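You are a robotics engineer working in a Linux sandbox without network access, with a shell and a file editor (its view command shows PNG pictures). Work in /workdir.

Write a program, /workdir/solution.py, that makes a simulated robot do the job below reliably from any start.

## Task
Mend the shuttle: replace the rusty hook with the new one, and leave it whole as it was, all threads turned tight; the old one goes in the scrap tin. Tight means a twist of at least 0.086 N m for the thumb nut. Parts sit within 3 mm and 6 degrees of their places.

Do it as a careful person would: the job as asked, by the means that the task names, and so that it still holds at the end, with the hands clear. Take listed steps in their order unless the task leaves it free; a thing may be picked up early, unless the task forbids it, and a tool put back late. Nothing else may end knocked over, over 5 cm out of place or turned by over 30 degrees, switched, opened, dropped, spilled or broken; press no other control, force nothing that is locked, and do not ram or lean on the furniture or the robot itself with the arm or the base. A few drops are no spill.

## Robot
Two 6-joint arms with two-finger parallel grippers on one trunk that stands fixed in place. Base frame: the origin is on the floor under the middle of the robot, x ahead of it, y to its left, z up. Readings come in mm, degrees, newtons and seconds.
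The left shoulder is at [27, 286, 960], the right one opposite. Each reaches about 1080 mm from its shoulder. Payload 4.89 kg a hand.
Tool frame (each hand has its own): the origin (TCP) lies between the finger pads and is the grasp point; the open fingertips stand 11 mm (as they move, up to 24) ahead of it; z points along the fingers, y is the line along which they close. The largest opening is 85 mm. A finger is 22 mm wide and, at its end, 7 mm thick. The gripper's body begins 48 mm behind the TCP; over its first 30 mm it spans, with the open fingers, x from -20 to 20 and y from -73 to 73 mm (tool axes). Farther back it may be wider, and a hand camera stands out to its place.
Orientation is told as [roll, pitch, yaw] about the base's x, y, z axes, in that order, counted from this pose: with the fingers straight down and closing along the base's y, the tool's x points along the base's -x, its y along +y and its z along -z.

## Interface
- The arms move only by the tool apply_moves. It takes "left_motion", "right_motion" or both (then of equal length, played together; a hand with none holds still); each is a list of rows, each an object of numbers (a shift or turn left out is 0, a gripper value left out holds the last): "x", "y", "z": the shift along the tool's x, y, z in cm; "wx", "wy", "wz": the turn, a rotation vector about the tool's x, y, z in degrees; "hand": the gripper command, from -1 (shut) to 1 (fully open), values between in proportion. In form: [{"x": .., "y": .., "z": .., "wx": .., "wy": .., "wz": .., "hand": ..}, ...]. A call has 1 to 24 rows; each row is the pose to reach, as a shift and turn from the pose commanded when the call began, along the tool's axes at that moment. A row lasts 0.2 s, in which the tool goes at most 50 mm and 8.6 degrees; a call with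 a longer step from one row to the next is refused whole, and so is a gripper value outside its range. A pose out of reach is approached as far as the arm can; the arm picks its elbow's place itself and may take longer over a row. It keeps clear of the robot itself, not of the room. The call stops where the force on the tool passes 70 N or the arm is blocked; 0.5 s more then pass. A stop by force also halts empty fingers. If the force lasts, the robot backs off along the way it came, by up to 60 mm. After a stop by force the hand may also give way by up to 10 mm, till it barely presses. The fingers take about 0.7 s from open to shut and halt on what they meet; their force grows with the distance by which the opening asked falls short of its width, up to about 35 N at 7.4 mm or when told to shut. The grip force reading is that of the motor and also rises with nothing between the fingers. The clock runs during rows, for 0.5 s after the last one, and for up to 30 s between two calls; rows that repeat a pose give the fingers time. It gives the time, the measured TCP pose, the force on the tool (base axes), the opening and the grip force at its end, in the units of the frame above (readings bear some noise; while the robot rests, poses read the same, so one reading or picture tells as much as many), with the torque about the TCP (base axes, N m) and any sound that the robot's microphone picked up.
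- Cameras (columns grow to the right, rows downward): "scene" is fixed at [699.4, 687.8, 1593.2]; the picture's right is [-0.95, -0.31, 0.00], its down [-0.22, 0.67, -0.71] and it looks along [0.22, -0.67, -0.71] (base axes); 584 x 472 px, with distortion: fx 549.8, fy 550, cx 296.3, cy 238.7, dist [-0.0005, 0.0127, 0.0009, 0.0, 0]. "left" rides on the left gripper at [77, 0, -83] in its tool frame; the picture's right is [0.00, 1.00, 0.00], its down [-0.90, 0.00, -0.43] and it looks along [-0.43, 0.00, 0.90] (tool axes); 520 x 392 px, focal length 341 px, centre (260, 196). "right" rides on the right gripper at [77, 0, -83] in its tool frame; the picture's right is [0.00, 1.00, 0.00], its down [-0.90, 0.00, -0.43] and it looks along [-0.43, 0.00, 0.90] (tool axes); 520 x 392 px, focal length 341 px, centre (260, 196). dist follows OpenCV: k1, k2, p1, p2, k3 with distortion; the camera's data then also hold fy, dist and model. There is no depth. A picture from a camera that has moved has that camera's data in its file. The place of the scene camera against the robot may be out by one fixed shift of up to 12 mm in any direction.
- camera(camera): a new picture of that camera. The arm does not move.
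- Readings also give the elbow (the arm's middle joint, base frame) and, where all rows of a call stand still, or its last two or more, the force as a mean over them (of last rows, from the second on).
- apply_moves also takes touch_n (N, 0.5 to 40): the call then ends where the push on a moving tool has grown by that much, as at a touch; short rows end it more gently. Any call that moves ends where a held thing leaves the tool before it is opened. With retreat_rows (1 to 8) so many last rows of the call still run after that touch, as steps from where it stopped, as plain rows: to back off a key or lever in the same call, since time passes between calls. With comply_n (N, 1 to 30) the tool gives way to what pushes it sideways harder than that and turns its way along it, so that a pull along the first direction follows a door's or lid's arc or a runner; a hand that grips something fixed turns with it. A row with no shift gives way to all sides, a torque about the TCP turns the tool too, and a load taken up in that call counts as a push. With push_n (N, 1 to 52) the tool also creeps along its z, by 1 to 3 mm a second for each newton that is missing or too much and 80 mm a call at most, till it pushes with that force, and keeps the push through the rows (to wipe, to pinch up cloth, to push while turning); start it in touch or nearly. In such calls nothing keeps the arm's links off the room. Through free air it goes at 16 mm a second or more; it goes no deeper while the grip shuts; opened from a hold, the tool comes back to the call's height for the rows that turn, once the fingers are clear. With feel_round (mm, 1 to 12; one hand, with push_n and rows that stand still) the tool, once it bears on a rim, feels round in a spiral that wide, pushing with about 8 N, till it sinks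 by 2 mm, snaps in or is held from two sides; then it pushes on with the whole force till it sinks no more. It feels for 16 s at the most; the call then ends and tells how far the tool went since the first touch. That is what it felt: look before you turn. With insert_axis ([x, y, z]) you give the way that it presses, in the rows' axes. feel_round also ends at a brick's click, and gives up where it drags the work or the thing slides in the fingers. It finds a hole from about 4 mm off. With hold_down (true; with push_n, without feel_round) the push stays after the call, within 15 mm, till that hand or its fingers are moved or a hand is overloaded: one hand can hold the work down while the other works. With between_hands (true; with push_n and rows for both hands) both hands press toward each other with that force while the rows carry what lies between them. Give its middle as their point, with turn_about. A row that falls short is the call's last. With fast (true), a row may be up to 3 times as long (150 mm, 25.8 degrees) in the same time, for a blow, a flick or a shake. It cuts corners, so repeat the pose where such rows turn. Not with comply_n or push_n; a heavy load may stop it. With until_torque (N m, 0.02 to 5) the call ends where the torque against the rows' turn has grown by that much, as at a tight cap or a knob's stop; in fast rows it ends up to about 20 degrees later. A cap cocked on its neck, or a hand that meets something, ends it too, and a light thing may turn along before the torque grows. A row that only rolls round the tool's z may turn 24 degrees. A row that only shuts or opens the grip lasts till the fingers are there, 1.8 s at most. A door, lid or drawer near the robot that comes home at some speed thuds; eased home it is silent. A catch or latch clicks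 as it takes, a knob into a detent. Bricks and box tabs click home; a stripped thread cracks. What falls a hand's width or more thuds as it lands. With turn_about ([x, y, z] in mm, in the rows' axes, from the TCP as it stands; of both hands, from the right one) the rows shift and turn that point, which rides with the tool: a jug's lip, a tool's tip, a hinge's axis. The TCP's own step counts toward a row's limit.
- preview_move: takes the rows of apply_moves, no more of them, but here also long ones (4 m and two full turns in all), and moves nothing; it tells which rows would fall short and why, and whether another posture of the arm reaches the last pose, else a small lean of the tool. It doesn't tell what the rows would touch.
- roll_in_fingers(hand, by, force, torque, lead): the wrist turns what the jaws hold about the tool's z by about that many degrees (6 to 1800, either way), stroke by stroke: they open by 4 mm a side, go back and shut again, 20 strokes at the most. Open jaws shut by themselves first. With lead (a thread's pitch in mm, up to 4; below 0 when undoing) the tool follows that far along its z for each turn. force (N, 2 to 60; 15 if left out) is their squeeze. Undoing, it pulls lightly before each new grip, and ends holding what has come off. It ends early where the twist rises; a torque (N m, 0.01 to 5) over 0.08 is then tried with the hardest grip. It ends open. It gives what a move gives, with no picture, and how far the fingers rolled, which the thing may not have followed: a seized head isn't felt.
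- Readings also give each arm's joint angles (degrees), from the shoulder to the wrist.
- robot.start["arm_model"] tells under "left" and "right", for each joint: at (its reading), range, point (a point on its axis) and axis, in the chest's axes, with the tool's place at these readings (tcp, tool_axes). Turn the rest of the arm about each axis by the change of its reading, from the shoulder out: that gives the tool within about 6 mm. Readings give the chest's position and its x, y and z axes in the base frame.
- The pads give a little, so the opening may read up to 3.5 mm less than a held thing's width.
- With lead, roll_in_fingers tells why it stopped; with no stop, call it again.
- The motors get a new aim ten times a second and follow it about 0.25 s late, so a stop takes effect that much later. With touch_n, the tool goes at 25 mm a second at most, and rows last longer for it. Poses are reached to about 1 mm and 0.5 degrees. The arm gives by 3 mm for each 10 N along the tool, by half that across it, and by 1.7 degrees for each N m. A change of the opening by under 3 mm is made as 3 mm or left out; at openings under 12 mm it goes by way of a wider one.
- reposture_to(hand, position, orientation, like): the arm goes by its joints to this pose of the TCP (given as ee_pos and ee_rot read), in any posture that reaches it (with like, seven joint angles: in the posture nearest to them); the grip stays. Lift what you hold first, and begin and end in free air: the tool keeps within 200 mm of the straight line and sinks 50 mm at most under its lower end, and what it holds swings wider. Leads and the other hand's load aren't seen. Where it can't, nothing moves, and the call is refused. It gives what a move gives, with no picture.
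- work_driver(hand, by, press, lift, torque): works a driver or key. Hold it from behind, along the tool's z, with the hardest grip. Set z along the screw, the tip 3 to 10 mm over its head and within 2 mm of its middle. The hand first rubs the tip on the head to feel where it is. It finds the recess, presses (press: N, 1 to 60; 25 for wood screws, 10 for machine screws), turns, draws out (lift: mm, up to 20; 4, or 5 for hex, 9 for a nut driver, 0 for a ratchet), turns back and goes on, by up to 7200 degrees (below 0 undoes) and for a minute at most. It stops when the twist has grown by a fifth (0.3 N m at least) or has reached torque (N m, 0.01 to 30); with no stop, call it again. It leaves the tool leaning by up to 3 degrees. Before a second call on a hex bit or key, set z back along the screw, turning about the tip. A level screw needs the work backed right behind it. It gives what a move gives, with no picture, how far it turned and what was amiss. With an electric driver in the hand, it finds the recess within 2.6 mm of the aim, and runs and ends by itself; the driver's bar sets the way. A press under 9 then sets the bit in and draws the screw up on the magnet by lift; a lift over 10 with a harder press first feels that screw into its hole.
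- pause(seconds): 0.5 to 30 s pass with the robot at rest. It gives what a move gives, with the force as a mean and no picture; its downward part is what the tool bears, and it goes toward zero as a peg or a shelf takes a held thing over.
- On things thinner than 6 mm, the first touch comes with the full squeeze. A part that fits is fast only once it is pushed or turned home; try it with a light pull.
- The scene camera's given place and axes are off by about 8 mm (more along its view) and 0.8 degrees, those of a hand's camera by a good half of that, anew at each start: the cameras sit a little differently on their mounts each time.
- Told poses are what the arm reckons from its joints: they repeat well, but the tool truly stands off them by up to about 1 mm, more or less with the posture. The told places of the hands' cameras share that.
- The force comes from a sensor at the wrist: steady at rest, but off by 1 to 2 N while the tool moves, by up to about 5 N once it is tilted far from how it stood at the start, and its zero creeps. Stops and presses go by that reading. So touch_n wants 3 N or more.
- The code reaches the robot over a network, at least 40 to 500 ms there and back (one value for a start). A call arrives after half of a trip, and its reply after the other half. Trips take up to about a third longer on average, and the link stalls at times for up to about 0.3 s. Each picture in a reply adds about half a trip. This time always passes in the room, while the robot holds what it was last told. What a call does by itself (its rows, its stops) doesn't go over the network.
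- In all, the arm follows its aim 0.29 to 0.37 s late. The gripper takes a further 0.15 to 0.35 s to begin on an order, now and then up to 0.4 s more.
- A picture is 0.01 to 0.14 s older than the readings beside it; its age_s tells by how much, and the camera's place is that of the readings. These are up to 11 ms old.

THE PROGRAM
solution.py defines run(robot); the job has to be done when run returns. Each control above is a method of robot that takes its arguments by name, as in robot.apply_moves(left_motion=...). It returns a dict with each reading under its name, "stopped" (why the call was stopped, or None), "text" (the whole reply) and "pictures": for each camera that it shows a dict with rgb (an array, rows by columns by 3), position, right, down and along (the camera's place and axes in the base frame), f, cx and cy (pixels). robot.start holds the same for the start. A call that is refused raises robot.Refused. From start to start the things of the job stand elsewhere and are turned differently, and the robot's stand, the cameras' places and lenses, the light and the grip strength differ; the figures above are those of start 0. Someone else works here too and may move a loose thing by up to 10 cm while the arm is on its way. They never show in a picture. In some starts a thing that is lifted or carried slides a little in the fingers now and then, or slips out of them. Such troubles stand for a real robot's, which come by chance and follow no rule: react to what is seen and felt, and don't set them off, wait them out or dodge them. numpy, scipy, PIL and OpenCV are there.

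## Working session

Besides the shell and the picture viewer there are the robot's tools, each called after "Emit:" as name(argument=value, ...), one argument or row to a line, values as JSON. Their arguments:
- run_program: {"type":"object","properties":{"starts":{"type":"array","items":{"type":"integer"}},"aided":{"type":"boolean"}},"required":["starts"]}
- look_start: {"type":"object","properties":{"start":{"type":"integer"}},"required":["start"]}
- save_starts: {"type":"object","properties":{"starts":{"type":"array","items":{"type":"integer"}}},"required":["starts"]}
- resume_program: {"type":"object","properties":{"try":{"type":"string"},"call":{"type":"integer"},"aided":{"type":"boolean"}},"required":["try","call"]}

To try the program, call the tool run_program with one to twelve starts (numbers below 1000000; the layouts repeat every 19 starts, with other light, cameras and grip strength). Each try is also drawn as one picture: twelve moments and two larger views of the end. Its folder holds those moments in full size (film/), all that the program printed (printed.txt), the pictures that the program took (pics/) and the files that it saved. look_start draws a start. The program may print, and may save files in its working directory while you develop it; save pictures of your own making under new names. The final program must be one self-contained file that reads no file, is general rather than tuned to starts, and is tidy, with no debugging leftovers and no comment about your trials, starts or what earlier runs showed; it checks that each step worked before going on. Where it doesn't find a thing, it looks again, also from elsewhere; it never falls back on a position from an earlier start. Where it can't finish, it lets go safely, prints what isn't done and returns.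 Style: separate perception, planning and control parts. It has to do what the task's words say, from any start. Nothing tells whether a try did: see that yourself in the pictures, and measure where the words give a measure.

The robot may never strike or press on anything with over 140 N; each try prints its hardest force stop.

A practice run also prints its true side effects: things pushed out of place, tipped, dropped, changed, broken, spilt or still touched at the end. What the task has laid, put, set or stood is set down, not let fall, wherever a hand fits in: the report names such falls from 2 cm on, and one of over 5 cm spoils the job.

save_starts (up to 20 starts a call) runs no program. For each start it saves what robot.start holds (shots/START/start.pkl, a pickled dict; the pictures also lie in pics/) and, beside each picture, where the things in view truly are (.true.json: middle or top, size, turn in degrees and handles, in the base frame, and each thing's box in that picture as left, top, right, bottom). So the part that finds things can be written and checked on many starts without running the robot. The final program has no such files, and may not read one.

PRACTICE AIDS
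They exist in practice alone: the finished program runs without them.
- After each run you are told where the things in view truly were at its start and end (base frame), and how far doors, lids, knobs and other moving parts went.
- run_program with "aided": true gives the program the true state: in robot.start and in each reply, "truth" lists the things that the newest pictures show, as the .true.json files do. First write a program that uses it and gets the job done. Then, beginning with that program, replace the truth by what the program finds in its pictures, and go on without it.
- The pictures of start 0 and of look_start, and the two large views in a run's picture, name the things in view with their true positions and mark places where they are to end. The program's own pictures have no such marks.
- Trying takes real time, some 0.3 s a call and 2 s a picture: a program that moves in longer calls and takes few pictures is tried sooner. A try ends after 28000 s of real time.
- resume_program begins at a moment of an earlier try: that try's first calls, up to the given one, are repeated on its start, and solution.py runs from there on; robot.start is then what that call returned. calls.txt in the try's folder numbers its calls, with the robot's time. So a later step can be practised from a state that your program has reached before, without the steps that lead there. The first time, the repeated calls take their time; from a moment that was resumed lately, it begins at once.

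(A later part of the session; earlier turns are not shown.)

View /tmp/m.png

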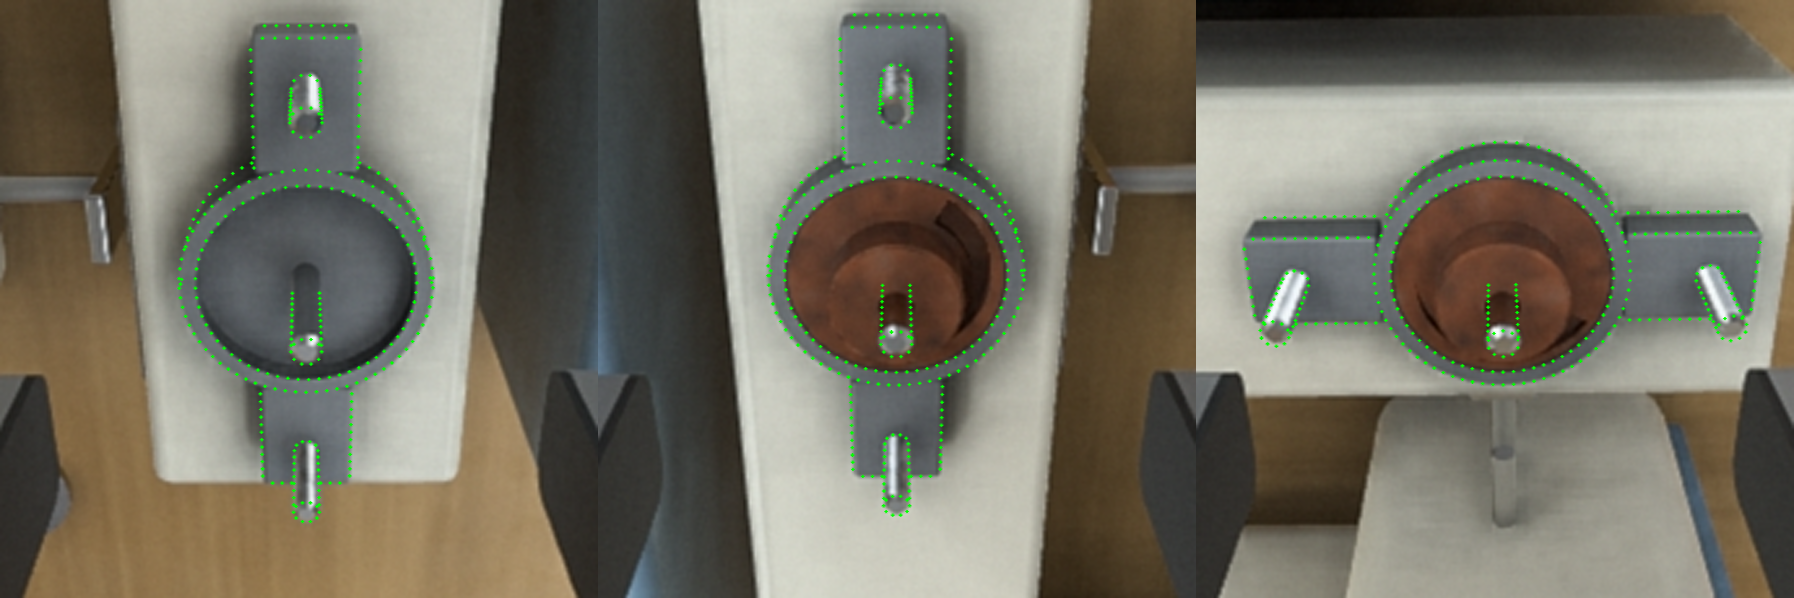

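```bash
cd /workdir; ls; ls src dev runs; wc src/*; cat src/a_geometry.py
```

```text
dev
pics
runs
shots
solution.py
src
start0
dev:
aided1.py
base.py
col.py
ds.py
kin.py
lib.py
logit.py
mont.py
p_tight.py
t1.py
t2.py
vis0.py

runs:
002_start0
003_start0
004_start0
005_start0
006_start0
007_start0
008_start1
008_start2
008_start3
008_start4
009_start0
010_start0
011_start0
012_start0
013_start1
013_start12
013_start13
013_start15
013_start18
013_start2
013_start3
013_start4
013_start5
013_start6
013_start7
013_start8
014_start1
015_start12
015_start13
015_start15
015_start16
015_start18
015_start2
015_start3
015_start4
015_start5
015_start6
015_start7
015_start8
016_start6
017_start6

src:
a_geometry.py
b_shapes.py
c_perception.py
  180   825  6815 src/a_geometry.py
  127   758  5798 src/b_shapes.py
  192  1135  9801 src/c_perception.py
  499  2718 22414 total
"""Replace the rusty hook in a sewing machine's shuttle.

The shuttle is taken apart (cover, bobbin case, bobbin, two thumb nuts, race
ring), the old hook goes into the scrap tin, and the shuttle is rebuilt round
the new hook.  The file has five parts: geometry, the shapes of the things,
perception, planning and control.  Lengths are in mm, angles in degrees.
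"""
import itertools
from dataclasses import dataclass, field

import cv2
import numpy as np
from scipy.spatial.transform import Rotation

# =============================================================================
# Geometry
# =============================================================================
UP = np.array([0.0, 0.0, 1.0])


def turn(x=0.0, y=0.0, z=0.0):
    """The rotation about the fixed x, y and z axes, in that order."""
    return Rotation.from_euler("xyz", [x, y, z], degrees=True).as_matrix()


def wrap(angle, period=360.0):
    return (angle + period / 2) % period - period / 2


def unit(vectors):
    return vectors / (np.linalg.norm(vectors, axis=-1, keepdims=True) + 1e-12)


def grid(*axes):
    """All combinations of the values on the axes, one a row."""
    return np.stack(np.meshgrid(*axes, indexing="ij"), -1).reshape(-1, len(axes)).astype(float)


def span(half, step):
    """Evenly spaced values from -half to half that include 0."""
    count = int(round(half / step))
    return np.arange(-count, count + 1) * float(step)


class Pose:
    """A rigid placement.  Calling it carries points into the outer frame."""

    def __init__(self, p=(0, 0, 0), R=np.eye(3)):
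        self.p = np.array(p, float)
        self.R = np.array(R, float)

    def __call__(self, points):
        return np.asarray(points, float) @ self.R.T + self.p

    def __mul__(self, other):
        return Pose(self(other.p), self.R @ other.R)

    def inverse(self):
        return Pose(-self.p @ self.R, self.R.T)

    def shifted(self, offset):
        return Pose(self.p + offset, self.R)

    @property
    def yaw(self):
        return np.degrees(np.arctan2(-self.R[0, 1], self.R[1, 1]))

    @property
    def tilt(self):
        return np.degrees(np.arccos(np.clip(self.R[2, 2], -1, 1)))


class Prism:
    """A convex outline (anticlockwise) drawn out from one height to another."""

    def __init__(self, outline, bottom, top):
        self.outline, self.bottom, self.top = np.array(outline, float), bottom, top
        along = unit(np.roll(self.outline, -1, 0) - self.outline)
        sides = np.c_[along[:, 1], -along[:, 0], np.zeros(len(along))]
        self.normals = np.vstack([sides, UP, -UP])
        self.offsets = np.r_[(sides[:, :2] * self.outline).sum(1), top, -bottom]
        self.corners = np.vstack([np.c_[self.outline, np.full(len(along), z)] for z in (bottom, top)])

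    def hides(self, points, eye, skin):
        """Which points the prism, less a skin all round, hides from the eye."""
        depth = self.offsets - skin - points @ self.normals.T
        rate = (eye - points) @ self.normals.T
        reach = depth / np.where(np.abs(rate) < 1e-9, 1e-9, rate)
        enter = np.where(rate <= -1e-9, reach, 0).max(1, initial=0)
        leave = np.where(rate > -1e-9, reach, 1).min(1, initial=1)
        return enter < leave

    def surface(self, step):
        """Points all over the prism, taken as its bounding box."""
        low, high = self.corners.min(0), self.corners.max(0)
        points = grid(*[np.linspace(a, b, int(np.ceil((b - a) / step)) + 1) for a, b in zip(low, high)])
        return points[((points == low) | (points == high)).any(1)]


def block(x, y, z):
    (x0, x1), (y0, y1) = sorted(x), sorted(y)
    return Prism([(x0, y0), (x1, y0), (x1, y1), (x0, y1)], *z)


def around(radius, count, z=0.0, y=0.0, phase=0.0):
    """Points on a level circle."""
    angle = np.arange(count) * 2 * np.pi / count + phase
    return np.c_[radius * np.cos(angle), y + radius * np.sin(angle), np.full(count, z)]


class Shape:
    """What a thing looks like: its solids, its edges and its coloured spots."""

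    def __init__(self, skin=0.3):
        self.solids, self.circles, self.rods, self.spots = [], [], [], {}
        self.skin = skin

    def circle(self, radius, z, y=0.0):
        self.circles.append((radius, z, y))
        return self

    def line(self, start, end, radius=0.0):
        """A straight edge; with a radius, the two flanks of a round rod."""
        self.rods.append((np.array(start, float), np.array(end, float), radius))
        return self

    def loop(self, x, y, z, radius=0.0):
        """A level rectangle of straight edges."""
        corners = [(x[0], y[0], z), (x[1], y[0], z), (x[1], y[1], z), (x[0], y[1], z)]
        for start, end in zip(corners, corners[1:] + corners[:1]):
            self.line(start, end, radius)
        return self

    def solid(self, prism):
        self.solids.append(prism)
        return self

    def cylinder(self, radius, z, y=0.0, bevel=0.0):
        self.solid(Prism(around(radius, 24, y=y)[:, :2], *z))
        self.circle(radius, z[0], y).circle(radius - bevel, z[1], y)
        return self.line((0, y, z[0]), (0, y, z[1]), radius)

    def box(self, x, y, z, rounding=0.0):
        self.solid(block(*[(a + 0.3 * rounding, b - 0.3 * rounding) for a, b in (x, y, z)]))
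        x, y, z = [(a + rounding, b - rounding) for a, b in (x, y, z)]
        for corner in itertools.product(x, y):
            self.line((*corner, z[0]), (*corner, z[1]), rounding)
        return self.loop(x, y, z[0], rounding).loop(x, y, z[1], rounding)

    def paint(self, material, *points):
        self.spots[material] = np.vstack(points)
        return self

    @property
    def corners(self):
        return np.vstack([solid.corners for solid in self.solids])

    def hides(self, points, eye):
        hidden = np.zeros(len(points), bool)
        for solid in self.solids:
            hidden |= solid.hides(points, eye, self.skin)
        return hidden

    def edges(self, eye, step):
        """Short pieces (two points each) along the edges that face the eye."""
        pieces = []
        for radius, z, y in self.circles:
            count = max(10, int(2 * np.pi * radius / step))
            pieces.append(np.stack([around(radius, count, z, y), around(radius, count, z, y, 0.01)], 1))
        for start, end, radius in self.rods:
            count = max(2, int(np.linalg.norm(end - start) / step))
            points = start + (end - start) * np.linspace(0, 1, count + 2)[1:-1, None]
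            way = unit(end - start)
            flank = radius * unit(np.cross(way, eye - start))
            for side in (flank, -flank) if radius else (flank,):
                pieces.append(np.stack([points + side, points + side + 0.1 * way], 1))
        pieces = np.concatenate(pieces)
        return pieces[~self.hides(pieces[:, 0], eye)]
```

```bash
cd /workdir; cat src/b_shapes.py; cat src/c_perception.py
```

```text
# =============================================================================
# The shapes of the things
# =============================================================================
@dataclass
class Kind:
    """A sort of loose part.  Its frame lies in its middle, with z up its axis."""

    shape: Shape
    height: float
    width: float                # between the flats by which it is gripped
    flats: tuple                # a yaw of the tool that meets them, and their period
    depth: float                # how far down from its top the fingertips go
    symmetry: float             # the turn after which it looks the same; 0 if round
    reversible: bool = False    # whether either face may be up


def hook_kind(material):
    shape = Shape().cylinder(20.0, (-7.5, -3.5)).cylinder(12.0, (-3.5, 7.5), bevel=0.6)
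    shape.circle(2.9, 7.5).circle(2.9, -7.5)
    shape.paint(material, around(7.5, 12, 7.5), around(16, 12, -3.5), around(8, 8, -7.5), around(15, 12, -7.5))
    return Kind(shape, 15, 22.8, (0, 36), 9.2, 0)


def ring_kind():
    shape = Shape().cylinder(25.0, (-4, 4)).box((-9, 9), (-47, 47), (-4, 4))
    shape.rods = [rod for rod in shape.rods if rod[0][1] != -rod[1][1] or not rod[0][1]]
    for z in (-4, 4):
        shape.circle(13.0, z).circle(2.9, z, -38).circle(2.9, z, 38)
        for x, side in itertools.product((-9, 9), (-1, 1)):
            shape.line((x, 24 * side, z), (x, 47 * side, z))
    ears = grid((-5.5, 5.5), (-43, -30, 30, 43), (-4, 4))
    shape.paint("black", around(19, 12, 4), around(19, 12, -4), ears)
    return Kind(shape, 8, 49.0, (11.25, 22.5), 7.3, 180, reversible=True)


def nut_kind():
    shape = Shape().cylinder(9.0, (-5.5, 6), bevel=0.95).circle(2.7, 6).circle(2.7, -6)
    shape.paint("brass", around(6, 10, 6), around(6, 10, -6), around(9, 10))
    return Kind(shape, 12, 16.8, (22.5, 45), 11.0, 0, reversible=True)


def bobbin_kind():
    shape = Shape().cylinder(10.1, (-6, 6)).circle(2.85, 6).circle(2.85, -6)
    shape.paint("steel", around(6.5, 10, 6), around(6.5, 10, -6)).paint("red", around(10, 12))
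    return Kind(shape, 12, 18.6, (22.5, 45), 11.0, 0, reversible=True)


def case_kind():
    shape = Shape().cylinder(12.5, (-7.5, 7.5), bevel=1.0).circle(11.0, -7.5).loop((-3, 3), (-9, 9), 7.8)
    shape.paint("steel", around(9.5, 12, 7.5), around(4, 4, 7.5))
    return Kind(shape, 15, 24.0, (15, 30), 13.0, 180)


def cover_kind():
    shape = Shape().box((-29, 29), (-52, 52), (-20, 20), 2.0)
    for y in (-12, -6, 0, 6, 12):
        shape.line((-16, y, 20), (16, y, 20))
    shape.paint("blue", grid((-22, 22), span(44, 22), (-20, 20)), grid((-29, 29), span(40, 20), (0,)),
                grid(span(20, 20), (-52, 52), (0,)))
    return Kind(shape, 40, 58.0, (0, 180), 22.0, 180)


def tin_kind():
    shape = Shape().box((-42.5, 42.5), (-55, 55), (-11, 11))
    shape.paint("red", grid(span(30, 15), span(42, 14), (11,)))
    return Kind(shape, 22, 85.0, (0, 180), 0.0, 180)


def machine_shape():
    """The sewing machine, which lies on its side.  Its frame lies on the table
    under the shuttle's pin, with y along the free arm and x toward the head."""
    shape = Shape(skin=0.5)
    shape.box((-72, -56), (-320, 60), (0, 110), 5).box((-33, 33), (-205, 56), (26, 90), 2)
    shape.box((88, 209), (-39, 51), (2, 110), 10).box((136, 203), (-205, -25), (13, 110), 10)
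    shape.box((-56, 211), (-320, -202), (0, 115), 9)
    shape.solid(block((30, 200), (-340, -245), (0, 134))).solid(block((33, 88), (-8, 12), (45, 68)))
    shape.paint("blue", grid((-64,), span(180, 20) - 130, (110,)), grid((-72,), span(180, 20) - 130, (60,)))
    return shape


def race_shape():
    """The fixed race with its pin and two studs, in the machine's frame."""
    shape = Shape().cylinder(23.5, (90, 99)).circle(20.5, 99).cylinder(2.5, (99, 120.3))
    shape.circles.remove((2.5, 99, 0.0))
    for side in (-1, 1):
        shape.solid(block((-9, 9), (20 * side, 46.5 * side), (90, 99))).cylinder(2.4, (99, 116.5), 38 * side)
        for z in (90, 99):
            shape.line((-9, 46.5 * side, z), (9, 46.5 * side, z))
            for x in (-9, 9):
                shape.line((x, 22 * side, z), (x, 46.5 * side, z))
    return shape


def fingertip(opening):
    """How far the fingertips stand ahead of the tool point."""
    return np.interp(opening, (0, 12, 25, 38, 50, 58, 70, 85), (23.7, 23.9, 23.6, 22.6, 20.9, 19.2, 16, 11))


def pad_shape(opening):
    """The edges of the finger pads that the hand's camera sees, in the tool frame."""
    shape, tip = Shape(), fingertip(opening)
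    for side in (-1, 1):
        inner, rubber, outer = side * (opening / 2 + np.array([0, 1.58, 6.63]))
        root = tip - 37.1
        shape.line((10.96, inner, tip), (-10.96, inner, tip)).line((-10.96, inner, tip), (-10.96, inner, root))
        shape.line((10.96, outer, tip - 3), (10.96, outer, root)).line((10.96, rubber, tip - 3), (10.96, rubber, root))
        shape.line((10.96, rubber, root), (10.96, outer, root))
    return shape


def finger_shape(opening):
    """The fingers with their links, in the tool frame."""
    shape, tip, half = Shape(skin=-0.5), fingertip(opening), opening / 2
    for side in (-1, 1):
        shape.solid(block((-11, 11), (side * half, side * (half + 7.5)), (tip - 38, tip)))
        shape.solid(block((-11, 11), (side * half, side * (half + 14)), (tip - 60, tip - 14)))
        shape.solid(block((-18, 18), (side * half, side * max(64, half + 31)), (-70, tip - 40)))
    return shape


HAND_BODY = (block((-20, 20), (-66, 66), (-85, -45)), block((-55, 97), (-28, 28), (-118, -78)),
             block((-45, 45), (-45, 45), (-200, -92)))
CAMERA_MOUNT = Pose((77, 0, -83), turn(y=-25.5) @ turn(z=90))
MACHINE, RACE, TIN = machine_shape(), race_shape(), tin_kind()
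TIN_FLOOR = 4.0


# =============================================================================
# Perception
# =============================================================================
# A colour is log(red/green), log(blue/green) and log(brightness), each less
# that of the table's wood.  A material is a range of each, with soft ends.
WOOD = np.array([0.24, -0.43, 4.85])
MATERIALS = {
    "wood": ((-0.06, 0.06), (-0.10, 0.12), (-0.70, 0.40)),
    "steel": ((-0.27, -0.06), (0.20, 0.47), (-0.70, 0.80)),
    "black": ((-0.32, -0.14), (0.32, 0.56), (-2.50, -0.55)),
    "brass": ((-0.10, 0.25), (-1.50, -0.28), (-1.20, 0.60)),
    "rust": ((0.15, 0.38), (0.00, 0.25), (-1.50, -0.30)),
    "red": ((0.48, 1.40), (0.15, 0.60), (-1.50, 0.10)),
    "blue": ((-0.55, -0.31), (0.46, 0.68), (-0.80, 0.60)),
    "paper": ((-0.27, -0.14), (0.26, 0.48), (0.00, 0.90)),
}
SOFTNESS = np.array([0.04, 0.06, 0.2])


def sample(image, pixels):
    """The image at fractional pixels; 0 outside it."""
    flat = np.asarray(pixels, np.float32).reshape(-1, 2)
    padded = np.zeros((len(flat) // 1024 + 1, 1024, 2), np.float32)
    padded.reshape(-1, 2)[:len(flat)] = flat
    values = cv2.remap(image, padded, None, cv2.INTER_LINEAR).reshape((-1,) + image.shape[2:])
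    return values[:len(flat)].reshape(pixels.shape[:-1] + image.shape[2:])


class View:
    """One picture of a hand's camera, with the pose it was taken from."""

    def __init__(self, picture, tool, opening, mount):
        self.tool, self.camera, self.fingers = tool, tool * mount, finger_shape(opening)
        self.focal = picture["f"]
        self.centre = np.array([picture["cx"], picture["cy"]]) - 0.5
        smooth = cv2.GaussianBlur(np.asarray(picture["rgb"], np.float32), (0, 0), 0.7)
        self.size = np.array(smooth.shape[1::-1])
        self.dx, self.dy = cv2.Sobel(smooth, -1, 1, 0) / 8, cv2.Sobel(smooth, -1, 0, 1) / 8
        xx, yy, xy = (self.dx ** 2).sum(2), (self.dy ** 2).sum(2), (self.dx * self.dy).sum(2)
        self.grain = np.dstack([xx - yy, 2 * xy]) / (xx + yy + 20)[..., None]
        self.soft_grain = cv2.GaussianBlur(self.grain, (0, 0), 1.2)
        level = np.log(smooth + 6)
        colour = np.dstack([level[..., 0] - level[..., 1], level[..., 2] - level[..., 1], level.mean(2)])
        woody = colour[(np.abs(colour - WOOD) < (0.1, 0.15, 0.5)).all(2)]
        self.colour = colour - (np.median(woody, 0) if len(woody) > 5000 else WOOD)
        self.likeness = {}

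    def like(self, material):
        """How much each pixel looks like the material, from 0 to 1."""
        if material not in self.likeness:
            low, high = np.array(MATERIALS[material]).T
            beyond = (self.colour - np.clip(self.colour, low, high)) / SOFTNESS
            self.likeness[material] = np.exp(-0.5 * (beyond ** 2).sum(2)).astype(np.float32)
        return self.likeness[material]

    def project(self, points):
        seen = (points - self.camera.p) @ self.camera.R
        return self.centre + self.focal * seen[..., :2] / np.maximum(seen[..., 2:], 1.0)

    def on_level(self, pixels, z):
        """Where the rays through the pixels meet the height z."""
        rays = np.c_[(pixels - self.centre) / self.focal, np.ones(len(pixels))] @ self.camera.R.T
        return self.camera.p + rays * (z - self.camera.p[2]) / np.minimum(rays[:, 2:], -0.1)

    def mm_per_pixel(self, point):
        return max((point - self.camera.p) @ self.camera.R[:, 2], 50.0) / self.focal

    def shows(self, points, others):
        """Which points lie in the picture, behind neither fingers nor other things."""
        pixels = self.project(points)
        shown = ((pixels > 2) & (pixels < self.size - 3)).all(1)
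        for shape, pose in [(self.fingers, self.tool), *others]:
            back = pose.inverse()
            shown[shown] = ~shape.hides(back(points[shown]), back(self.camera.p))
        return shown

    def outline(self, shape, pose, others, spacing=4.0):
        """The shape's edge pieces that this picture should show, in the shape's frame,
        and the share of them that nothing else hides."""
        pieces = shape.edges(pose.inverse()(self.camera.p), spacing * self.mm_per_pixel(pose(shape.rods[0][0])))
        shown = self.shows(pose(pieces[:, 0]), others)
        return pieces[shown], shown.mean() if len(shown) else 0.0

    def spots(self, shape, pose, others):
        """The shape's coloured spots that this picture should show, by material."""
        eye = pose.inverse()(self.camera.p)
        return {material: points[~shape.hides(points, eye) & self.shows(pose(points), others)]
                for material, points in shape.spots.items()}

    def trace(self, pieces):
        """The pixels of edge pieces and the directions across them."""
        ends = self.project(pieces)
        along = unit(ends[..., 1, :] - ends[..., 0, :])
        return ends[..., 0, :], np.stack([along[..., 1], -along[..., 0]], -1)

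    def snap(self, pixels, across, reach):
        """The nearest true edges across the expected ones, and their strengths."""
        steps = span(reach, 0.25)
        probes = pixels[:, None] + across[:, None] * steps[:, None]
        slope = np.linalg.norm(sample(self.dx, probes) * across[:, None, :1]
                               + sample(self.dy, probes) * across[:, None, 1:], axis=-1)
        peaks = np.zeros(slope.shape)
        peaks[:, 1:-1] = slope[:, 1:-1] * ((slope[:, 1:-1] >= slope[:, :-2]) & (slope[:, 1:-1] > slope[:, 2:]))
        best = np.argmax(np.sqrt(peaks) * np.exp(-(steps / reach) ** 2), 1)
        strength = peaks[np.arange(len(best)), best]
        weight = np.clip(slope - 0.6 * strength[:, None], 0, None) * (np.abs(steps - steps[best, None]) < 1.6)
        offset = (weight * steps).sum(1) / (weight.sum(1) + 1e-9)
        return pixels + across * offset[:, None], strength


@dataclass
class Sighting:
    """A pose and how well the pictures bear it out."""

    pose: Pose
    edges: float = 0.0
    colour: float = 0.0
    shown: float = 0.0

    @property
    def score(self):
        return self.edges * (0.3 + 0.7 * self.colour) * min(1.0, self.shown / 0.5)


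def agreement(views, shape, pose, others, shifts, soft=False):
    """For the pose and each shift of it: how well edges and colours agree with
    the pictures, and how much of the shape they show."""
    edges, colours, shares = [np.zeros((len(shifts), 0))], [np.zeros((len(shifts), 0))], []
    for view in views:
        pieces, share = view.outline(shape, pose, others, 6.0 if soft else 3.0)
        across = view.trace(pose(pieces))[1]
        doubled = np.c_[across[:, 0] ** 2 - across[:, 1] ** 2, 2 * across.prod(1)]
        grain = sample(view.soft_grain if soft else view.grain, view.project(pose(pieces[:, 0]) + shifts[:, None]))
        edges.append((grain * doubled).sum(2))
        shares.append(share)
        for material, points in view.spots(shape, pose, others).items():
            colours.append(sample(view.like(material), view.project(pose(points) + shifts[:, None])))
    edges, colours = np.hstack(edges), np.hstack(colours)
    colour = colours.mean(1) if colours.shape[1] else np.full(len(shifts), 0.7)
    return np.clip(edges.sum(1) / max(edges.shape[1], 1), 0, 1), colour, max(shares)


def rate(views, shape, pose, others, shifts=np.zeros((1, 3)), soft=False):
    """The best sighting among shifts of a pose."""
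    edges, colour, shown = agreement(views, shape, pose, others, shifts, soft)
    best = np.argmax(edges * (0.3 + 0.7 * colour))
    return Sighting(pose.shifted(shifts[best]), edges[best], colour[best], shown)


def refine(sights, start, spread, axes=np.eye(3), reaches=(4.0, 2.5, 1.5, 1.5)):
    """Fit one pose to the edges in (view, shape, other things) sights.  The spread
    is how far it may stray from the start: three shifts and three turns along the axes."""
    def placed(change):
        return Pose(start.p + axes @ change[:3],
                    Rotation.from_rotvec(axes @ change[3:], degrees=True).as_matrix() @ start.R)

    change, firmness = np.zeros(6), 1 / np.array(spread, float) ** 2
    for reach in reaches:
        pose, matches = placed(change), []
        for view, shape, others in sights:
            pieces = view.outline(shape, pose, others, 3.0)[0]
            pixels, across = view.trace(pose(pieces))
            matches.append((view, pieces[:, 0], across, *view.snap(pixels, across, reach)))
        trust = np.concatenate([np.clip(match[4] / 10, 0, 1) for match in matches])

        def misses(change):
            pose = placed(change)
            return np.concatenate([((view.project(pose(points)) - found) * across).sum(1)
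                                   for view, points, across, found, _ in matches])

        for _ in range(3):
            miss = misses(change)
            slope = np.stack([(misses(change + step) - miss) * 1e3 for step in np.eye(6) * 1e-3], 1)
            weight = trust / (1 + (miss / (0.3 * reach)) ** 2)
            change -= np.linalg.solve(slope.T @ (slope * weight[:, None]) + np.diag(firmness),
                                      slope.T @ (weight * miss) + firmness * change)
    return placed(change)


def calibrate_mount(pictures):
    """Where a camera truly sits on its hand, from (picture, opening) pairs of its own fingers."""
    sights = []
    for picture, opening in pictures:
        view = View(picture, Pose(), opening, CAMERA_MOUNT)
        view.fingers = Shape()
        sights.append((view, pad_shape(opening), []))
    shifts = grid(span(12, 1), span(12, 0.5), span(12, 1.5))
    fit = sum(agreement([view], shape, Pose(), [], shifts, soft=True)[0] for view, shape, _ in sights)
    pads = refine(sights, Pose(shifts[np.argmax(fit)]), (4, 4, 4, 0.5, 0.5, 0.5), reaches=(4, 3, 2, 1.5, 1.5))
    return pads.inverse() * CAMERA_MOUNT
```

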